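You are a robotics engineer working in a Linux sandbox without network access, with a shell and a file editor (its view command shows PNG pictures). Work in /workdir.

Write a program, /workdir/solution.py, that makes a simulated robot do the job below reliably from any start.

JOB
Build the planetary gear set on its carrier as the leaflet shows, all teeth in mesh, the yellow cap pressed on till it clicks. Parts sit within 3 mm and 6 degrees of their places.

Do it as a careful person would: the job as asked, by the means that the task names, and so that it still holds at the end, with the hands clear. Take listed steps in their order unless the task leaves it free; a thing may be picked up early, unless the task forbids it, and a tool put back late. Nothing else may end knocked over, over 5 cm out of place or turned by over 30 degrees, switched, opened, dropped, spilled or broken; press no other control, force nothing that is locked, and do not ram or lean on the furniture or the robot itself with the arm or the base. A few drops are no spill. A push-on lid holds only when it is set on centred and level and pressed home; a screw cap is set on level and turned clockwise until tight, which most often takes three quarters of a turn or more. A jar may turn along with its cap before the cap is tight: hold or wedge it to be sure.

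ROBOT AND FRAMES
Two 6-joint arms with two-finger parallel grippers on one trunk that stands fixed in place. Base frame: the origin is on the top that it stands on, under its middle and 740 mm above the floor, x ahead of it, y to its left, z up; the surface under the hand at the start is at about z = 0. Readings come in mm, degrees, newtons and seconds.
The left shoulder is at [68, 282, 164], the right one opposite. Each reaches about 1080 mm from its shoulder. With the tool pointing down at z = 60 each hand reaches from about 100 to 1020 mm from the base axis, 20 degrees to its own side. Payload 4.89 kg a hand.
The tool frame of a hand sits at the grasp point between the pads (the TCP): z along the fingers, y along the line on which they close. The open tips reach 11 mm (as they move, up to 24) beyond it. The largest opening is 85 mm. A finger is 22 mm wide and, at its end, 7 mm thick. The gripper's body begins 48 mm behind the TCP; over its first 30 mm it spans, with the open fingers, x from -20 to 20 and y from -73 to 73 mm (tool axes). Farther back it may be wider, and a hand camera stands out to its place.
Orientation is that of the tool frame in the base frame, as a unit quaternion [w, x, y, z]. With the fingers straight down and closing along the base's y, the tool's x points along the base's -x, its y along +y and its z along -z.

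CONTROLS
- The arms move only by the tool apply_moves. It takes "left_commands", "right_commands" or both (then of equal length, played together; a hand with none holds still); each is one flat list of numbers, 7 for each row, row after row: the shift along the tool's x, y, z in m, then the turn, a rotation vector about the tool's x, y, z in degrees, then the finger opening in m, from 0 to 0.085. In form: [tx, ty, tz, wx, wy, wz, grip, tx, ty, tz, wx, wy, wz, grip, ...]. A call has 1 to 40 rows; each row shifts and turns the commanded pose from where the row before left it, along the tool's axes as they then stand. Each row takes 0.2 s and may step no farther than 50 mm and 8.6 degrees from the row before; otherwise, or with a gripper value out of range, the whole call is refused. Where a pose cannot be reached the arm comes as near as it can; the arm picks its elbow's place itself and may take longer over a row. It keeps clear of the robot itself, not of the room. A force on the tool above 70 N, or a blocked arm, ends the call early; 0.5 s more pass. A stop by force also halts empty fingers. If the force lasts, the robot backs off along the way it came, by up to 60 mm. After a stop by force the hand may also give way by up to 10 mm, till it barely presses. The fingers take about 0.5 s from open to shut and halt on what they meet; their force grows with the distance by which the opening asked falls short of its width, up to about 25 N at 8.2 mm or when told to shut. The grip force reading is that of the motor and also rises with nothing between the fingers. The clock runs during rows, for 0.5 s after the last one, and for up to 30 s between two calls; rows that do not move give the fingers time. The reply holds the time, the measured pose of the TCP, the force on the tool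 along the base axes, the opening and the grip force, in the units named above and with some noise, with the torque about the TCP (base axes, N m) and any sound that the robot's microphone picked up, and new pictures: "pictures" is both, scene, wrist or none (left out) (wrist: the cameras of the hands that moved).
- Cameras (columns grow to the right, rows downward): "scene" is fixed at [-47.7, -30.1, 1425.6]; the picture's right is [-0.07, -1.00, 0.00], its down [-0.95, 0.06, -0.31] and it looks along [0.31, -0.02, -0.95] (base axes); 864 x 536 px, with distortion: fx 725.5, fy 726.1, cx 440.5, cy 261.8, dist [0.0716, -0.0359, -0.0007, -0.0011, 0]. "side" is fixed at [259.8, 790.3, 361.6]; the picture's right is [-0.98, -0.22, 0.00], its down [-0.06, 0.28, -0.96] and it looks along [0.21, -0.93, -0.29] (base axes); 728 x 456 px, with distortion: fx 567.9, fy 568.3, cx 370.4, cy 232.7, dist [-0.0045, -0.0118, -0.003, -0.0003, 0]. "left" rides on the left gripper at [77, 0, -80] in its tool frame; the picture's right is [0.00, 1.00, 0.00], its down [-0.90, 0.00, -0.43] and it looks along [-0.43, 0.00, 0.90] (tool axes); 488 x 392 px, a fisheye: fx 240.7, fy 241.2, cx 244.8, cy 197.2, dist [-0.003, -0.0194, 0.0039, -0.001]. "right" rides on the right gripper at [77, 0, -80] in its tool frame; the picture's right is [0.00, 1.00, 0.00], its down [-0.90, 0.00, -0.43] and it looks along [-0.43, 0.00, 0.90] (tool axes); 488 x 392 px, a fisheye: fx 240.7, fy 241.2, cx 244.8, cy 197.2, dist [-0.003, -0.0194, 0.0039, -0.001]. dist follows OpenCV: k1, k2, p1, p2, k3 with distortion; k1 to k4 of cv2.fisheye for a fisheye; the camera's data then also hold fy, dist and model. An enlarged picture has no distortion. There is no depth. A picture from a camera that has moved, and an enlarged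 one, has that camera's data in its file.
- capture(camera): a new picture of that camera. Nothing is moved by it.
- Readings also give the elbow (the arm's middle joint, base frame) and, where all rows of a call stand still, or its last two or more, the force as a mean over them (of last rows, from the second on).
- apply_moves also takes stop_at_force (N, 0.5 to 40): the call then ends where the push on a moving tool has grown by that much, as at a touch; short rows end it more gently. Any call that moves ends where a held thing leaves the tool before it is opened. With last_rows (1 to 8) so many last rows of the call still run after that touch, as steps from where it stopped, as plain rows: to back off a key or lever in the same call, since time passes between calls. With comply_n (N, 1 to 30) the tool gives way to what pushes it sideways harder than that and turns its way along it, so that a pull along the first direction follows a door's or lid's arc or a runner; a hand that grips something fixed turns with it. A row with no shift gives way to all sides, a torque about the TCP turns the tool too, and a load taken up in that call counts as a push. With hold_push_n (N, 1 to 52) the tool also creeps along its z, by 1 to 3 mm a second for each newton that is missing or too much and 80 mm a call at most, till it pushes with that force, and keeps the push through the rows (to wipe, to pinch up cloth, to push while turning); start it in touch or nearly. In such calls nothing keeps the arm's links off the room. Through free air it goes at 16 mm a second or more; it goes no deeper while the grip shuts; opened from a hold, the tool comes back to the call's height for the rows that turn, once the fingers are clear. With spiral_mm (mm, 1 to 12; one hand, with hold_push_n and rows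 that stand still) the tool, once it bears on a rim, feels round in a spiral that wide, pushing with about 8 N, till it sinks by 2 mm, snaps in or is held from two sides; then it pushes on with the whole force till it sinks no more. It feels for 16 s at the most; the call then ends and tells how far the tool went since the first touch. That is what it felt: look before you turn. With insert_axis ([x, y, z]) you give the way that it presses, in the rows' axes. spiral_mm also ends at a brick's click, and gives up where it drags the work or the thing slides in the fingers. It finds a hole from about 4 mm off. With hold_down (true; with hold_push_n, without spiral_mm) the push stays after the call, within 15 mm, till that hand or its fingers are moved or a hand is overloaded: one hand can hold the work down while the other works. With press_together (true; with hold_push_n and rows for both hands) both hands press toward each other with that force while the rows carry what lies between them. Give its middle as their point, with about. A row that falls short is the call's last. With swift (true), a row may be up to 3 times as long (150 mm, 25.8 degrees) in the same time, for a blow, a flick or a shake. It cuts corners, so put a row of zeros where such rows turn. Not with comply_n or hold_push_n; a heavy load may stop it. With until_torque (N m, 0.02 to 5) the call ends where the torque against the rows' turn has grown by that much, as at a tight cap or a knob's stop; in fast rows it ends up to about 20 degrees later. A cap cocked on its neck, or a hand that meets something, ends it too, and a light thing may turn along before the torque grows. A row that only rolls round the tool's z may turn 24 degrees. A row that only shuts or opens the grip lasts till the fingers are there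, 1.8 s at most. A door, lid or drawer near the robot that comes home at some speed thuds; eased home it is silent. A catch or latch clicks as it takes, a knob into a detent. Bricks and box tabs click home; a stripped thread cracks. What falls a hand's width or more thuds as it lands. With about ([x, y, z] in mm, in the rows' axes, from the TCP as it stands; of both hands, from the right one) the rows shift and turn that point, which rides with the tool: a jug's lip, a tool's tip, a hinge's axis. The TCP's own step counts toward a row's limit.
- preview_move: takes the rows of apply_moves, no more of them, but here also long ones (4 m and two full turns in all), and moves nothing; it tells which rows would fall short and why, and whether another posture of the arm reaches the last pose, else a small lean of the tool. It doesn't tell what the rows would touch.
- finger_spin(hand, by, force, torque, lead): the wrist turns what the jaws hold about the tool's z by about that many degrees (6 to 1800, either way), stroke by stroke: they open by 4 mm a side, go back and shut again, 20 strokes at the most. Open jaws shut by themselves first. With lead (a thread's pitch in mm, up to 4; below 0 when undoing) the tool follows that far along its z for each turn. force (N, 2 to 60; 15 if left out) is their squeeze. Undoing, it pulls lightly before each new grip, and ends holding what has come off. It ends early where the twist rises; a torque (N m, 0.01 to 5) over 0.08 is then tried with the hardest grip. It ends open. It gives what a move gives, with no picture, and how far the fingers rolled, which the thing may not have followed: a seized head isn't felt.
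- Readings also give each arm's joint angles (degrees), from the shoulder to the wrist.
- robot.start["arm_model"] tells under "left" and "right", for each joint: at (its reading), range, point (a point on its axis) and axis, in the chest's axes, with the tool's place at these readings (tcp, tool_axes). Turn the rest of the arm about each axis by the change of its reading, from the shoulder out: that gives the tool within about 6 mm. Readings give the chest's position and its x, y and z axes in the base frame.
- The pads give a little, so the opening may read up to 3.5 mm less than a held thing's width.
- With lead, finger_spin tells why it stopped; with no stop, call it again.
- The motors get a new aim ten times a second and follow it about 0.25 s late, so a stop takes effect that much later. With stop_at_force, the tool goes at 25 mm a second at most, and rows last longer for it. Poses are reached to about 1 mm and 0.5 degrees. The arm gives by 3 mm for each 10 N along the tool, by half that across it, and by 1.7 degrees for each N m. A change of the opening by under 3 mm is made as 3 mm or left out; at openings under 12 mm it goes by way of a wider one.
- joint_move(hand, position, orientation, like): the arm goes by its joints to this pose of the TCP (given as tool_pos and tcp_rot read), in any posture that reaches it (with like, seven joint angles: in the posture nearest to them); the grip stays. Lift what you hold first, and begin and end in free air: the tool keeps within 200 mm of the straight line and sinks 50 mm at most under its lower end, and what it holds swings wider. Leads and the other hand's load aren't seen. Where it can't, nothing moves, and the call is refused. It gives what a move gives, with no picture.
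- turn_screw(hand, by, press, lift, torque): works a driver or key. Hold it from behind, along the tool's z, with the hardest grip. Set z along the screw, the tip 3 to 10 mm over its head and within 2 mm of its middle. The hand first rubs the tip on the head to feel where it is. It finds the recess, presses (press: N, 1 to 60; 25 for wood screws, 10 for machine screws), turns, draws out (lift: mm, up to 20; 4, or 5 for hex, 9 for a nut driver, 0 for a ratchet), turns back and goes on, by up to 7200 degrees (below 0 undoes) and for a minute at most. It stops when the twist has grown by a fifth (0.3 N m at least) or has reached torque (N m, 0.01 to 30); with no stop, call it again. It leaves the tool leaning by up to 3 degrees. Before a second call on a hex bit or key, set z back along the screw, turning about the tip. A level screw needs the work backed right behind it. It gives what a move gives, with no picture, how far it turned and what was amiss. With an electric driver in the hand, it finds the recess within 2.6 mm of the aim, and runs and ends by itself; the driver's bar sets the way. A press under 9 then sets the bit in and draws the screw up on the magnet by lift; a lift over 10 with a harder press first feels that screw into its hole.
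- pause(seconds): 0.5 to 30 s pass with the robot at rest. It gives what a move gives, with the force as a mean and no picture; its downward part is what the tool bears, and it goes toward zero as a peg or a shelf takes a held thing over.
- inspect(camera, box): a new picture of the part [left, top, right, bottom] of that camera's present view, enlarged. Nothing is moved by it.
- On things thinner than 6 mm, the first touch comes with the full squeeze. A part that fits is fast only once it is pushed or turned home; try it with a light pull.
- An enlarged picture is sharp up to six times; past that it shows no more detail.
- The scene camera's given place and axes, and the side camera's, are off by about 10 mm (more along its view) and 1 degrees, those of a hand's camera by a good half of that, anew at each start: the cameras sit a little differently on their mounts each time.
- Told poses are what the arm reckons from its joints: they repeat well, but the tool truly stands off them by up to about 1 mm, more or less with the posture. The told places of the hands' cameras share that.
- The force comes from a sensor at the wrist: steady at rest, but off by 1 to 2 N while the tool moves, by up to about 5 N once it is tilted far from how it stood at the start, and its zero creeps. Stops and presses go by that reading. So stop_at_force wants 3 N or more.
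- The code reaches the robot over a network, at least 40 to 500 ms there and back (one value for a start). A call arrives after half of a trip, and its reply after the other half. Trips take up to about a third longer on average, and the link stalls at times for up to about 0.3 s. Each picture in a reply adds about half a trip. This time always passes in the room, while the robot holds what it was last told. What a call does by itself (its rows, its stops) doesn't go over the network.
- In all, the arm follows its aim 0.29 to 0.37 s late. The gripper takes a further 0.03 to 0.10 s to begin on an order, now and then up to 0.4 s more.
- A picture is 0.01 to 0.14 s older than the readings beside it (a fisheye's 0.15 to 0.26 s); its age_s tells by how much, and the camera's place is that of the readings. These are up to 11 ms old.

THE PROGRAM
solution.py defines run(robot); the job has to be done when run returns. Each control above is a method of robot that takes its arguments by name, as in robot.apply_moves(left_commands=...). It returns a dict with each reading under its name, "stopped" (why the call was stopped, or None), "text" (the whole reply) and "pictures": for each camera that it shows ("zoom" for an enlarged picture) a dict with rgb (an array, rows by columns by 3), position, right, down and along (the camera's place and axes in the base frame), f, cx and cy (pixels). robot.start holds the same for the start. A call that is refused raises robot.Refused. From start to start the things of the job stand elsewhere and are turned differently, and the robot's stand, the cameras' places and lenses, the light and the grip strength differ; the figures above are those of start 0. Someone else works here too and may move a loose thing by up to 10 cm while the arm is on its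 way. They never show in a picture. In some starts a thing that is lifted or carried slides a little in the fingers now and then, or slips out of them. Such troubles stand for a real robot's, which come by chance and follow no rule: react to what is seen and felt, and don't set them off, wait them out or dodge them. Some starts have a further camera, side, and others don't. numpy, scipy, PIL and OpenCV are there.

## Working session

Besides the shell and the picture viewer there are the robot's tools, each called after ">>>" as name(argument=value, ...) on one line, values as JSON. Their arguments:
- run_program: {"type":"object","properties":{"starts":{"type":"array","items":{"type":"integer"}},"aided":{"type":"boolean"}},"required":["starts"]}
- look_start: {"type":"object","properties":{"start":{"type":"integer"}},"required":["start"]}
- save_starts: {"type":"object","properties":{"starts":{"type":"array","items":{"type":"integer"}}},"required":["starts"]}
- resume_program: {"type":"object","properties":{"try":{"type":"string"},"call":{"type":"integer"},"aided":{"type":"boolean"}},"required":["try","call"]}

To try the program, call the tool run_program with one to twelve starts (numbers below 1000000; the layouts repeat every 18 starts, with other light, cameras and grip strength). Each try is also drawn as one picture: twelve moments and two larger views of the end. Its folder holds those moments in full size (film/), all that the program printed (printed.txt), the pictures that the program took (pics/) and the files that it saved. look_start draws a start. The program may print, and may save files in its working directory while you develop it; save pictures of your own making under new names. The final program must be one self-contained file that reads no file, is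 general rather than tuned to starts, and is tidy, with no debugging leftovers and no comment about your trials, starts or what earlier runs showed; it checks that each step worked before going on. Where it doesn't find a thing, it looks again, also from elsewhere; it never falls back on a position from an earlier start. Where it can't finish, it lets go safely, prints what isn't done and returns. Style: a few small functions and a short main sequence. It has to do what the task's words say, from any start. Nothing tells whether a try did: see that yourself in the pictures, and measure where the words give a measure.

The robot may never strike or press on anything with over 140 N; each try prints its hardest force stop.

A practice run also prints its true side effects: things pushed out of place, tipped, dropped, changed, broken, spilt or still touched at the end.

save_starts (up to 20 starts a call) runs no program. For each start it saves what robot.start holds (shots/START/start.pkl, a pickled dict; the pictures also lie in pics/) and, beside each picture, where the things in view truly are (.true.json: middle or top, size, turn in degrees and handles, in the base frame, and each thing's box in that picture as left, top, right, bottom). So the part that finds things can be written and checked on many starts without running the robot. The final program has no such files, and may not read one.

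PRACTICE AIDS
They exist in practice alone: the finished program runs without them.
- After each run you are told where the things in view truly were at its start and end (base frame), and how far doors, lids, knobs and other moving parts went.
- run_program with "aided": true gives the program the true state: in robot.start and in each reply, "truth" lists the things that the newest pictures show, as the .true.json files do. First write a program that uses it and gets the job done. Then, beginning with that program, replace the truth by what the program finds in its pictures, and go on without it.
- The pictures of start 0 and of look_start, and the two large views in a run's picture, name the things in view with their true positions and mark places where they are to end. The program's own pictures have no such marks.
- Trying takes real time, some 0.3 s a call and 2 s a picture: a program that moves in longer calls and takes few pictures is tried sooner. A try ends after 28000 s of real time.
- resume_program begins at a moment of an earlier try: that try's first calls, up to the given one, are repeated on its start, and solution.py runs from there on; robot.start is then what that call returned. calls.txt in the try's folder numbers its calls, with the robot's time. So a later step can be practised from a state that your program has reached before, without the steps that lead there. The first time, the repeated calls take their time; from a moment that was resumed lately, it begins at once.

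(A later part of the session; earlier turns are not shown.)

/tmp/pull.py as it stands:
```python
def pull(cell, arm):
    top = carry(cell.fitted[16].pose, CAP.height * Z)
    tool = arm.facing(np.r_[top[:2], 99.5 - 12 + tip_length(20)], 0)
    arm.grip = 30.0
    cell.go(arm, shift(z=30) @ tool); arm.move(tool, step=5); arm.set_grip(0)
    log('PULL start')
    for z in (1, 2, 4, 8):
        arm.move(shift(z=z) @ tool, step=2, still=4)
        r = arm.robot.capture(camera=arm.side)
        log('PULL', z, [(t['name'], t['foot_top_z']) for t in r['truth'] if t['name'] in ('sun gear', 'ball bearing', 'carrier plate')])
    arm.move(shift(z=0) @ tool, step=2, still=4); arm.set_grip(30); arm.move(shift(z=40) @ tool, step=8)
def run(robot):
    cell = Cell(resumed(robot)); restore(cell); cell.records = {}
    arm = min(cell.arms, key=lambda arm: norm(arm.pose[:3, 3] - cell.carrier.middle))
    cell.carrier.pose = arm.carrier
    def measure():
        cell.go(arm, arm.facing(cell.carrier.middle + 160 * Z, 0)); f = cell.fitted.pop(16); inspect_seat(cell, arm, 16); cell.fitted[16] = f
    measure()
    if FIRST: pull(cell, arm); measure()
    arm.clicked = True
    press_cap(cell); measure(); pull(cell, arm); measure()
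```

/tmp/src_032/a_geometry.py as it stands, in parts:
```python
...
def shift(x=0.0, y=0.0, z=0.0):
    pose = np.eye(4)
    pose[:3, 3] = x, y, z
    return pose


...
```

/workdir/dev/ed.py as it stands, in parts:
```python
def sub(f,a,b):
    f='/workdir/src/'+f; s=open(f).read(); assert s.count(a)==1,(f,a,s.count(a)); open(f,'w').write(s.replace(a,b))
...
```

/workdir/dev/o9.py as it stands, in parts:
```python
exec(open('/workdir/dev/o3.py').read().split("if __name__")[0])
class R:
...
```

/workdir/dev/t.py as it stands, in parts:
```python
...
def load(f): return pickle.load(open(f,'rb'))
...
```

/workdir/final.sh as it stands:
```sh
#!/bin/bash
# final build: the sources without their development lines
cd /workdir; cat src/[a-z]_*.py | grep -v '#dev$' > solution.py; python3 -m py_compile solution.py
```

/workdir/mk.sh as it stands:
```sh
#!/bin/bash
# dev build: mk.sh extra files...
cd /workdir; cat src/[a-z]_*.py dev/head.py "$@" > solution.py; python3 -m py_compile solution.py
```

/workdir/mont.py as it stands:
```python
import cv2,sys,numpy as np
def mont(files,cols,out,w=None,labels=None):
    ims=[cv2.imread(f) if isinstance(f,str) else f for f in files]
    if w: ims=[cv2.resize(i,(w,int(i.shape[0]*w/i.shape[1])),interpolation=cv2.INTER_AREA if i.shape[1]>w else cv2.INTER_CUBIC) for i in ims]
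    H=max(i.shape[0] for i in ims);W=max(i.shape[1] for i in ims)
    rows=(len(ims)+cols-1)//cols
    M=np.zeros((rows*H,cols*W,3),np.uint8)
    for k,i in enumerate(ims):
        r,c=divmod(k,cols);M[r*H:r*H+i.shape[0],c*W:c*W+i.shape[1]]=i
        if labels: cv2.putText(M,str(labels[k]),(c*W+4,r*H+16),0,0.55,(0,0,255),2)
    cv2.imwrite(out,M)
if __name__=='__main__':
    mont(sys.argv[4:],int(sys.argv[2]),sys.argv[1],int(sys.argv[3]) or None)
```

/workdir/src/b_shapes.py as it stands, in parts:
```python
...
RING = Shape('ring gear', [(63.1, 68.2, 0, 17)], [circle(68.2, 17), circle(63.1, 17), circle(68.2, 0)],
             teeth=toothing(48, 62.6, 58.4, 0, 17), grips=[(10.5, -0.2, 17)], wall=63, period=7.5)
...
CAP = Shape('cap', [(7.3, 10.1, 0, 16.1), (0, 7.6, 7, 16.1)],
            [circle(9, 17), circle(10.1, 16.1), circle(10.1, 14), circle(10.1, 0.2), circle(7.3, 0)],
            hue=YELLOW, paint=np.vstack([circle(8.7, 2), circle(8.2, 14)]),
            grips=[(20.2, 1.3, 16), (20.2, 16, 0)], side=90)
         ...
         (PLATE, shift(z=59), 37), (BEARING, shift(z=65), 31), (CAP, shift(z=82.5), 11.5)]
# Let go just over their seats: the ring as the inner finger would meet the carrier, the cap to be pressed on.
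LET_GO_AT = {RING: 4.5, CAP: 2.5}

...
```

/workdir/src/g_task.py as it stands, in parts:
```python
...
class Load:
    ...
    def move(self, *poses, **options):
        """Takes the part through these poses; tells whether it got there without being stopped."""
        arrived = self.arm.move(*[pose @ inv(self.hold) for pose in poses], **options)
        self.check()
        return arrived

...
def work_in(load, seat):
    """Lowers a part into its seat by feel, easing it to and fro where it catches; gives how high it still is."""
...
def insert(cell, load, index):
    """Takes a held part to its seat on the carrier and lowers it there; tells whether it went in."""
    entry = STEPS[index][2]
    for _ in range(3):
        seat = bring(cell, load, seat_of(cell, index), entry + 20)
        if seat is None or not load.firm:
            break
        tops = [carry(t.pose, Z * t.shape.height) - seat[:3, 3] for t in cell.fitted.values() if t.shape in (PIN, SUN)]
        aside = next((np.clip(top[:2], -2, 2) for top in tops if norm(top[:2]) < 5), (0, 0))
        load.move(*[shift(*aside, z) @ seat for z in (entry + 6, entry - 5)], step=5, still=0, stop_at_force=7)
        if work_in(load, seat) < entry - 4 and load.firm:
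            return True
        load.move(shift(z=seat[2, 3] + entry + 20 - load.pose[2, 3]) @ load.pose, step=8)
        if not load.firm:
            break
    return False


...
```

```bash
cd /workdir; grep -v shot runs/034_start313/log.txt | sed -E 's/stopped in row ([0-9]+).*got/STOP \1/; s/M \[[^]]*\]//' | cut -c1-170 | grep -vE 'open 85'; (cat runs/033_start316/state_17.txt; echo FIRST=1) > /tmp/st.py; ./mk.sh /tmp/st.py /tmp/pull.py
```

```text
SEAT cap 0.84 [0.26 0.01 1.51] tilt 0.9 yaw 0.0
   l t1172 [334.6 -50.1 147.4] miss [-0.41  0.06 -0.72 -0.06 -0.1  -0.23] F [ 0.2 -0.2  0. ]  open 0.0 25.6  
   l t1176 [334.8 -50.5 125. ] miss [-0.21 -0.34 16.88 -0.16 -0.04 -0.23] F [0.7 0.3 0.9]  open 0.0 21.8 STOP 14 
PRESS 25 1.9 True
   l t1177 [335.4 -49.3 148. ] miss [ 0.39  0.86 -0.12 -0.06 -0.1   0.34] F [-0.2 -0.9 -0.7]  open 0.0 25.6  
   l t1179 [335.1 -49.7 176.3] miss [ 0.31  0.34 -0.32 -0.06 -0.1   0.36] F [-0.6 -0.5 -0.8]  open 0.0 25.4  
SEAT cap 0.83 [ 0.27 -0.16  1.41] tilt 0.9 yaw -0.0
   l t1190 [334.9 -50.3 141.7] miss [-0.11 -0.14  0.2   0.16  0.04  0.19] F [-0.6 -0.3 -0.7]  open 30.4 0.0  
   l t1193 [334.6 -50.3 111.4] miss [-0.41 -0.14 -0.1   0.16  0.04  0.19] F [ 0.4 -0.2  0.2]  open 30.4 0.1  
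   l t1195 [334.7 -50.3 111.5] miss [-0.31 -0.14  0.    0.16  0.04  0.19] F [1.2 0.  0.4]  open 19.9 30.8  
PULL start
   l t1197 [334.7 -50.3 111.8] miss [-0.31 -0.14 -0.7   0.16  0.04  0.19] F [ 0.8 -0.4  0. ]  open 19.9 30.1  
PULL 1 [('sun gear', [24.0, 97.0]), ('carrier plate', [59.0, 65.0]), ('ball bearing', [65.0, 75.0])]
   l t1199 [334.8 -50.3 112.6] miss [-0.21 -0.14 -0.9   0.16  0.04  0.19] F [ 0.8 -0.3 -2.3]  open 19.9 30.4  
PULL 2 [('sun gear', [25.0, 97.0]), ('carrier plate', [59.0, 65.0]), ('ball bearing', [65.0, 75.0])]
   l t1202 [334.8 -50.4 114. ] miss [-0.21 -0.24 -1.5   0.16  0.04  0.19] F [-0.2 -0.6 -5.3]  open 19.9 30.6  
PULL 4 [('sun gear', [27.0, 99.0]), ('carrier plate', [60.0, 67.0]), ('ball bearing', [67.0, 77.0])]
   l t1204 [334.9 -50.3 118.4] miss [-0.11 -0.14 -1.1   0.16  0.04  0.19] F [ 0.2 -0.4 -5.1]  open 19.9 30.8  
PULL 8 [('sun gear', [31.0, 103.0]), ('carrier plate', [65.0, 71.0]), ('ball bearing', [71.0, 81.0])]
   l t1208 [334.6 -50.5 111.6] miss [-0.41 -0.34  0.1   0.16  0.04  0.19] F [-0.1  0.  -3. ]  open 19.9 31.0  
   l t1209 [334.6 -50.5 111.6] miss [-0.41 -0.34  0.1   0.16  0.04  0.19] F [ 0.   0.2 -0.7]  open 30.0 0.1  
   l t1212 [335.  -50.3 151.9] miss [-0.01 -0.14  0.4   0.16  0.04  0.19] F [ 0.3 -0.4 -0.8]  open 30.0 0.1  
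   l t1214 [334.5 -50.3 176.8] miss [-0.29 -0.26  0.18  0.16  0.04  0.2 ] F [-0.1 -1.  -1.5]  open 30.0 0.0  
SEAT cap 0.78 [ 0.29 -0.67  0.3 ] tilt 0.6 yaw -0.0
```

>>> resume_program(try="runs/033_start316", call=496, aided=true)

```text
start 316: the program ran to its end; ended at 962 s after 54 calls; force stops 0; side effects: none; picture: runs/035_start316/film.png
truly, at the start (base frame, mm): planet pin middle [377.0, 446.0, 26.0], turned -90.0 degrees; flanged bush middle [465.0, 331.0, 12.0], turned -22.0 degrees; planet gear middle [208.0, 164.0, 11.0], turned 113.0 degrees; planet pin middle [377.0, 392.0, 26.0], turned -90.0 degrees; flanged bush middle [464.0, 288.0, 12.0], turned -146.0 degrees; planet gear middle [121.0, -165.0, 11.0], turned 93.0 degrees; planet pin middle [377.0, 338.0, 26.0], turned -90.0 degrees; flanged bush middle [489.0, 200.0, 12.0], turned -109.0 degrees; planet gear middle [250.0, -83.0, 11.0], turned 107.0 degrees; planet pin middle [377.0, 284.0, 26.0], turned -90.0 degrees; flanged bush middle [237.0, 88.0, 12.0], turned 91.0 degrees; planet gear middle [104.0, -33.0, 11.0], turned -25.0 degrees; ring gear middle [380.0, -342.0, 14.0], turned -145.0 degrees; sun gear middle [479.0, 433.0, 36.0], turned -129.0 degrees; carrier plate middle [420.0, -90.0, 13.0], turned -90.0 degrees; ball bearing middle [130.0, 88.0, 5.0], turned 84.0 degrees
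truly, at the end (base frame, mm): planet pin middle [335.0, 60.0, 46.0], turned -147.0 degrees; flanged bush middle [335.0, 60.0, 46.0], turned -63.0 degrees; planet gear middle [375.0, 98.0, 48.0], turned 142.0 degrees; planet pin middle [295.0, 101.0, 46.0], turned -124.0 degrees; flanged bush middle [295.0, 101.0, 46.0], turned -167.0 degrees; planet gear middle [336.0, 60.0, 48.0], turned 86.0 degrees; planet pin middle [335.0, 140.0, 46.0], turned -124.0 degrees; flanged bush middle [336.0, 140.0, 46.0], turned -103.0 degrees; planet gear middle [336.0, 140.0, 48.0], turned 143.0 degrees; planet pin middle [375.0, 99.0, 46.0], turned -124.0 degrees; flanged bush middle [375.0, 99.0, 46.0], turned 74.0 degrees; planet gear middle [295.0, 101.0, 48.0], turned -37.0 degrees; ring gear middle [334.0, 100.0, 39.0], turned -123.0 degrees; sun gear middle [334.0, 100.0, 60.0], turned 156.0 degrees; carrier plate middle [335.0, 100.0, 62.0], turned 0.0 degrees; ball bearing middle [334.0, 100.0, 70.0], turned 114.0 degrees
```

```bash
cd /workdir; grep -E 'SEAT|PULL|PRESS|heard' runs/035_start316/log.txt | sed -E 's/stopped in row ([0-9]+).*got/STOP \1/; s/M \[[^]]*\]//' | cut -c1-170
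```

```text
SEAT cap 0.74 [-0.41 -0.38  0.17] tilt 2.2 yaw -0.0
PULL start
PULL 1 [('sun gear', [24.0, 97.0]), ('carrier plate', [59.0, 65.0]), ('ball bearing', [65.0, 75.0])]
PULL 2 [('sun gear', [24.0, 97.0]), ('carrier plate', [59.0, 65.0]), ('ball bearing', [65.0, 75.0])]
PULL 4 [('sun gear', [24.0, 96.0]), ('carrier plate', [59.0, 65.0]), ('ball bearing', [65.0, 75.0])]
PULL 8 [('sun gear', [24.0, 96.0]), ('carrier plate', [59.0, 65.0]), ('ball bearing', [65.0, 75.0])]
SEAT cap 0.83 [-1.28 -0.76  1.34] tilt 0.7 yaw 0.0
   l t920 [333.7  99.2 123.8] miss [ 0.29 -0.11 14.97  0.21 -0.1   0.11] F [-0.1 -0.3  1.8]  open 0.0 13.6 STOP 14 ['heard: snap']
PRESS 25 -0.0 True
SEAT cap 0.86 [-0.43 -0.06  0.74] tilt 0.2 yaw 0.0
PULL start
PULL 1 [('sun gear', [24.0, 97.0]), ('carrier plate', [59.0, 65.0]), ('ball bearing', [65.0, 75.0])]
PULL 2 [('sun gear', [24.0, 98.0]), ('carrier plate', [59.0, 65.0]), ('ball bearing', [65.0, 75.0])]
PULL 4 [('sun gear', [27.0, 100.0]), ('carrier plate', [60.0, 69.0]), ('ball bearing', [67.0, 78.0])]
PULL 8 [('sun gear', [30.0, 103.0]), ('carrier plate', [63.0, 72.0]), ('ball bearing', [70.0, 81.0])]
SEAT cap 0.87 [-0.99 -0.52  0.24] tilt 0.6 yaw 0.0
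```

```bash
cd /workdir; cat > /tmp/e.py <<'E'
import sys; sys.path.insert(0,'/workdir/dev')
from ed import sub
sub('b_shapes.py','''# Let go just over their seats: the ring as the inner finger would meet the carrier, the cap to be pressed on.
LET_GO_AT = {RING: 4.5, CAP: 2.5}''','''# How far short of their seats two parts stop: the ring's inner finger would meet the carrier, the cap needs a push.
SHORT_BY = {RING: 4.5, CAP: 2.5}''')
sub('g_task.py','LET_GO_AT','SHORT_BY')
sub('g_task.py','''        if work_in(load, seat) < entry - 4 and load.firm:
            return True
''','''        if work_in(load, seat) < entry - 4 and load.firm:
            if load.part.shape is CAP:
                load.move(shift(z=-8) @ seat, step=3, stop_at_force=18)
            return True
''')
E
python3 /tmp/e.py; ./mk.sh; for d in 312 315 319 318 320 323; do echo == $d; awk '/STEP 8 /{f=1} /STEP 9 /{f=0} f' runs/033_start$d/log.txt | awk '{print} /TROUBLE/{exit}' | grep -v shot | tail -n +3 | sed -E 's/stopped in row ([0-9]+).*got/STOP \1/; s/M \[[^]]*\]//' | cut -c1-150; grep 'study ring' runs/033_start$d/log.txt; done
```

```text
== 312
PLAN ring gear [ 387.69 -385.71    0.  ] tilt 0.0 yaw 0.0 | right [ 371.39 -324.85   25.5 ] tilt 0.0 yaw 15.0 
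   r t551 [ 447.1 -370.3  176.1] miss [ 0.09 -0.07  0.53  0.01 -0.11  0.06] F [ 0.5  0.1 -0.3]  open 85.1 0.1  
seen 0.76 [ 388.2  -384.91    2.43] tilt 2.2 yaw -3.6
   r t555 [ 374.  -326.5   95.6] miss [-1.04  0.05  0.54  0.11 -0.06  0.27] F [ 0.1 -0.4 -0.1]  open 85.1 0.1  
seen 0.72 [ 388.29 -384.74    2.39] tilt 2.5 yaw -3.7
   r t558 [ 374.3 -325.    58. ] miss [-0.41 -0.07  0.66  0.12  0.03 -0.06] F [-0.1 -0.5 -1. ]  open 18.0 0.0  
   r t560 [ 375.  -324.    33.3] miss [-0.33 -0.07  3.43  0.12  0.03 -0.06] F [0.2 0.1 0.8]  open 18.0 0.0 STOP 7 
   r t562 [ 373.7 -326.5   98.3] miss [ 0.15 -0.01  0.06 -0.11 -0.01 -0.  ] F [-0.5 -0.3 -0.7]  open 18.0 0.2  
TROUBLE the fingers did not get hold of the ring gear [ 388.1  -385.05   10.92]
study ring gear [ 387.69 -385.71    8.5 ] 0.71 [ 388.34 -384.66    2.48] tilt 2.3 yaw -3.5
== 315
PLAN ring gear [ 418.18 -327.39    0.  ] tilt 0.0 yaw 2.5 | right [ 399.24 -267.31   25.5 ] tilt 0.0 yaw 17.5 
   r t598 [ 476.2 -308.4  175.9] miss [-0.18  0.38  0.23  0.03 -0.23  0.22] F [-0.3  0.8  0.4]  open 85.1 0.0  
seen 0.78 [ 419.93 -327.96    0.86] tilt 2.0 yaw -0.8
   r t602 [ 389.9 -275.5   94.8] miss [-0.12  0.49  0.42 -0.02 -0.01 -0.1 ] F [0.  0.8 0.5]  open 85.1 0.1  
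seen 0.72 [ 420.08 -327.57    1.64] tilt 2.3 yaw -0.7
   r t604 [ 389.6 -274.5   57.7] miss [-0.3   0.2   0.03  0.4   0.25 -0.06] F [-0.3  0.7  0.4]  open 18.6 0.0  
   r t606 [ 389.2 -273.6   34.4] miss [-0.38  0.04  4.21  0.13 -0.06 -0.06] F [-0.2  0.8  1.8]  open 18.6 0.1 STOP 7 
   r t609 [ 389.9 -276.3   99.1] miss [ 0.01 -0.06 -0.24  0.   -0.    0.  ] F [ 0.   0.7 -0.5]  open 18.6 0.1  
TROUBLE the fingers did not get hold of the ring gear [ 420.18 -327.9    10.73]
study ring gear [ 418.18 -327.39    8.5 ] 0.71 [ 420.43 -327.53    0.87] tilt 2.2 yaw -0.8
== 319
PLAN ring gear [ 408.76 -434.8     0.  ] tilt 0.0 yaw 2.5 | right [ 406.01 -371.86   25.5 ] tilt 0.0 yaw 2.5 
   r t527 [ 469.6 -432.7  175.5] miss [-0.63  0.11 -0.27  0.23  0.12 -0.21] F [ 0.2 -0.1  0. ]  open 85.1 0.0  
seen 0.77 [ 409.66 -433.71    1.3 ] tilt 1.7 yaw -1.3
   r t531 [ 394.7 -375.4   94.5] miss [-0.22 -0.13  0.58 -0.12 -0.16 -0.06] F [ 0.  -0.2  0.3]  open 85.1 0.0  
seen 0.71 [ 409.97 -433.32    1.59] tilt 2.0 yaw -1.2
   r t533 [ 394.5 -374.3   56.8] miss [-0.31 -0.25 -0.21  0.06  0.05 -0.12] F [ 0.4 -0.5  0.3]  open 18.7 0.0  
   r t535 [ 395.2 -373.5   34.9] miss [ 0.32 -0.43  5.37  0.06  0.05 -0.12] F [0.7 0.1 1.5]  open 18.7 0.0 STOP 7 
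   r t537 [ 394.9 -375.8   99.5] miss [-0.19  0.07 -0.36  0.    0.    0.  ] F [ 0.4  0.1 -0.2]  open 18.7 0.1  
TROUBLE the fingers did not get hold of the ring gear [ 409.95 -433.62   10.41]
study ring gear [ 408.76 -434.8     8.5 ] 0.71 [ 409.9  -433.65    1.36] tilt 1.7 yaw -1.3
== 318
PLAN ring gear [ 294.98 -371.8     0.  ] tilt 0.0 yaw 5.0 | right [ 305.92 -309.76   25.5 ] tilt 0.0 yaw -10.0 
   r t523 [ 355.1 -382.1  175.3] miss [ 0.07  0.29 -0.27  0.24  0.09  0.02] F [ 0.1  0.  -0.2]  open 85.3 0.1  
seen 0.38 [ 292.49 -371.04    1.5 ] tilt 9.1 yaw -6.6
TROUBLE the ring gear is not where it was [ 294.98 -371.8     8.5 ]
study ring gear [ 294.98 -371.8     8.5 ] 0.73 [ 294.54 -370.79    6.35] tilt 5.5 yaw -50.9
== 320
PLAN ring gear [ 370.15 -352.47    0.  ] tilt 0.0 yaw 2.5 | right [ 351.2  -292.39   25.5 ] tilt 0.0 yaw 17.5 
   r t456 [ 429.2 -333.6  175.4] miss [ 0.2  -0.32 -0.07  0.15 -0.21 -0.01] F [0.4 0.  0.4]  open 85.1 0.1  
seen 0.38 [ 369.2  -354.92    4.25] tilt 10.2 yaw -0.9
TROUBLE the ring gear is not where it was [ 370.15 -352.47    8.5 ]
study ring gear [ 370.15 -352.47    8.5 ] 0.72 [ 370.69 -353.76    5.51] tilt 4.6 yaw -100.3
== 323
PLAN ring gear [ 323.58 -482.97    0.  ] tilt 0.0 yaw 5.0 | right [ 318.09 -420.21   25.5 ] tilt 0.0 yaw 5.0 
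   r t814 [ 386.1 -477.4  175.6] miss [-0.13 -0.11  0.13  0.01 -0.23  0.04] F [-0.3  0.  -0.1]  open 85.1 0.2  
seen 0.39 [ 323.59 -482.16    4.15] tilt 10.9 yaw 0.4
TROUBLE the ring gear is not where it was [ 323.58 -482.97    8.5 ]
study ring gear [ 323.58 -482.97    8.5 ] 0.73 [ 325.53 -482.12    5.34] tilt 4.6 yaw -151.9
```

```bash
cd /workdir; python3 mont.py v/b.png 3 520 $(for d in 312 315 319 318 320 323; do ls runs/033_start$d/p*_ring_gear.jpg | head -1; done)
```

```text
(no output)
```

View /workdir/v/b.png

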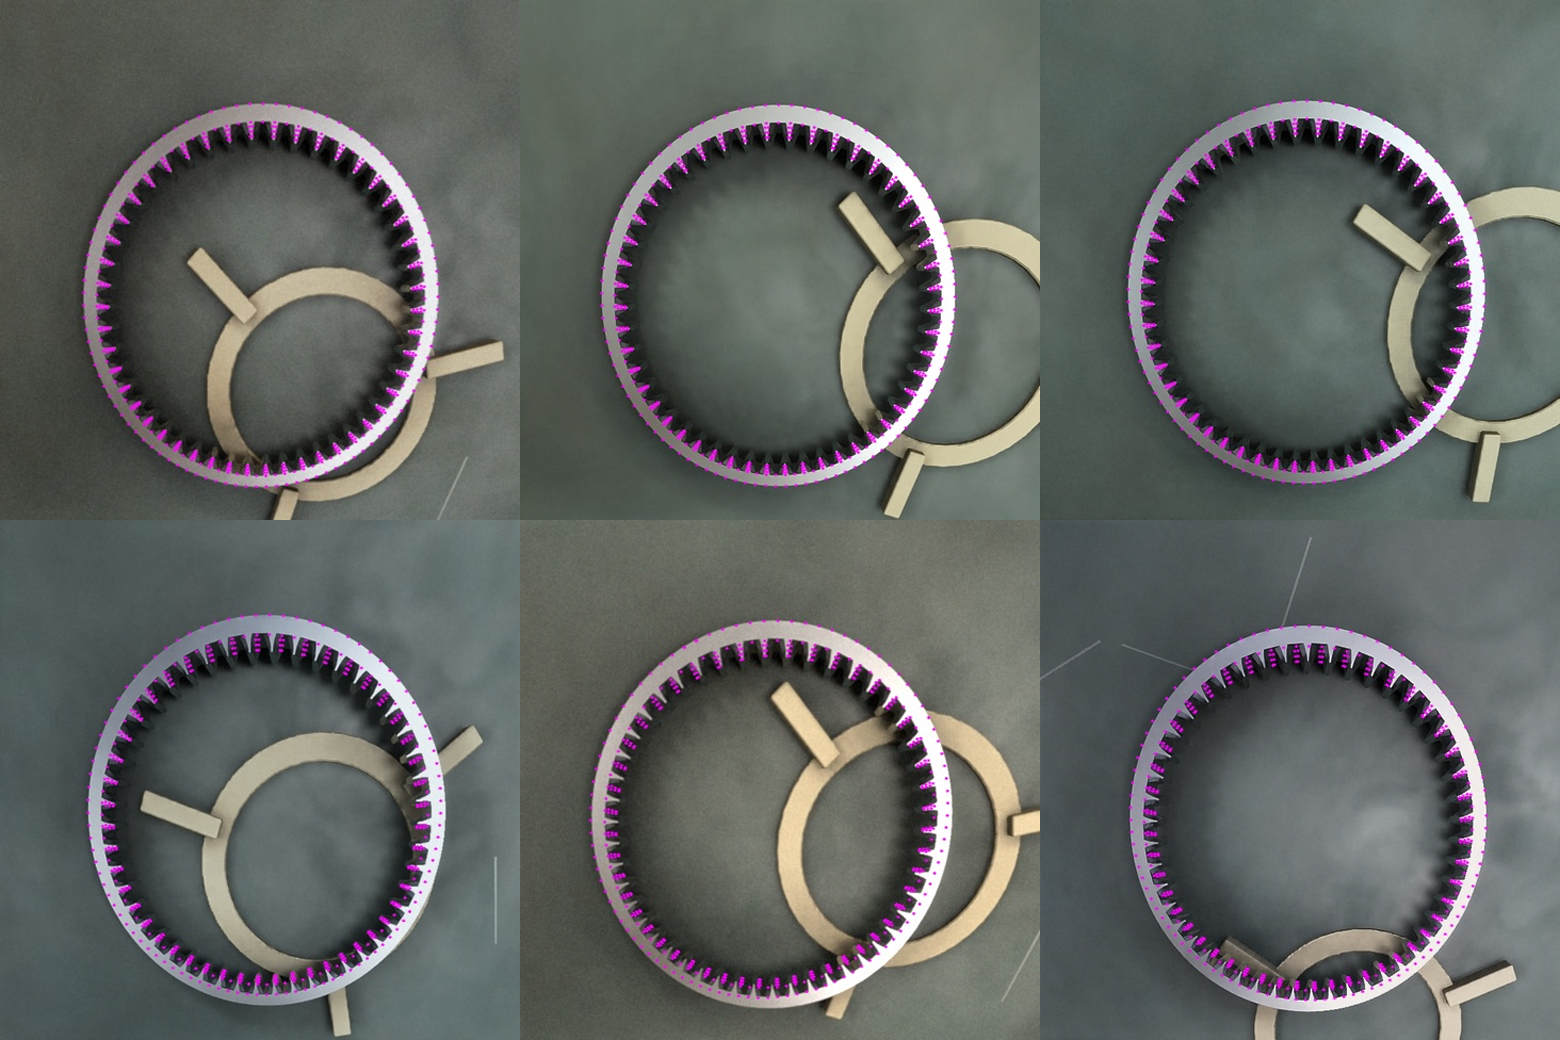

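```bash
cd /workdir; ./final.sh; python3 dev/lint.py | grep -v 'shadows .* \([xyzrs_]\|shape\)$'; wc -l solution.py; grep -nE '#dev|log\(|shot\(|open\(|truth|pickle' solution.py; awk 'length>120' solution.py | wc -l; cp solution.py /tmp/solution_036.py; rm -rf /tmp/src_036; cp -r src /tmp/src_036; grep -n '#' solution.py | grep -v -- '------'
```

```text
unused globals ['_']
unused attrs set()
unused methods []
1539 solution.py
0
70:# Colours: the hue, how far it may be off, and the least saturation.
166:WALL = grid((195, -900, 0), 1800 * Y, 700 * Z, 30)  # behind the foot of the leaflet
216:# The leaflet's steps: the part, its place on the carrier, and how high over that it first meets the others.
221:# How far short of their seats two parts stop: the ring's inner finger would meet the carrier, the cap needs a push.
```

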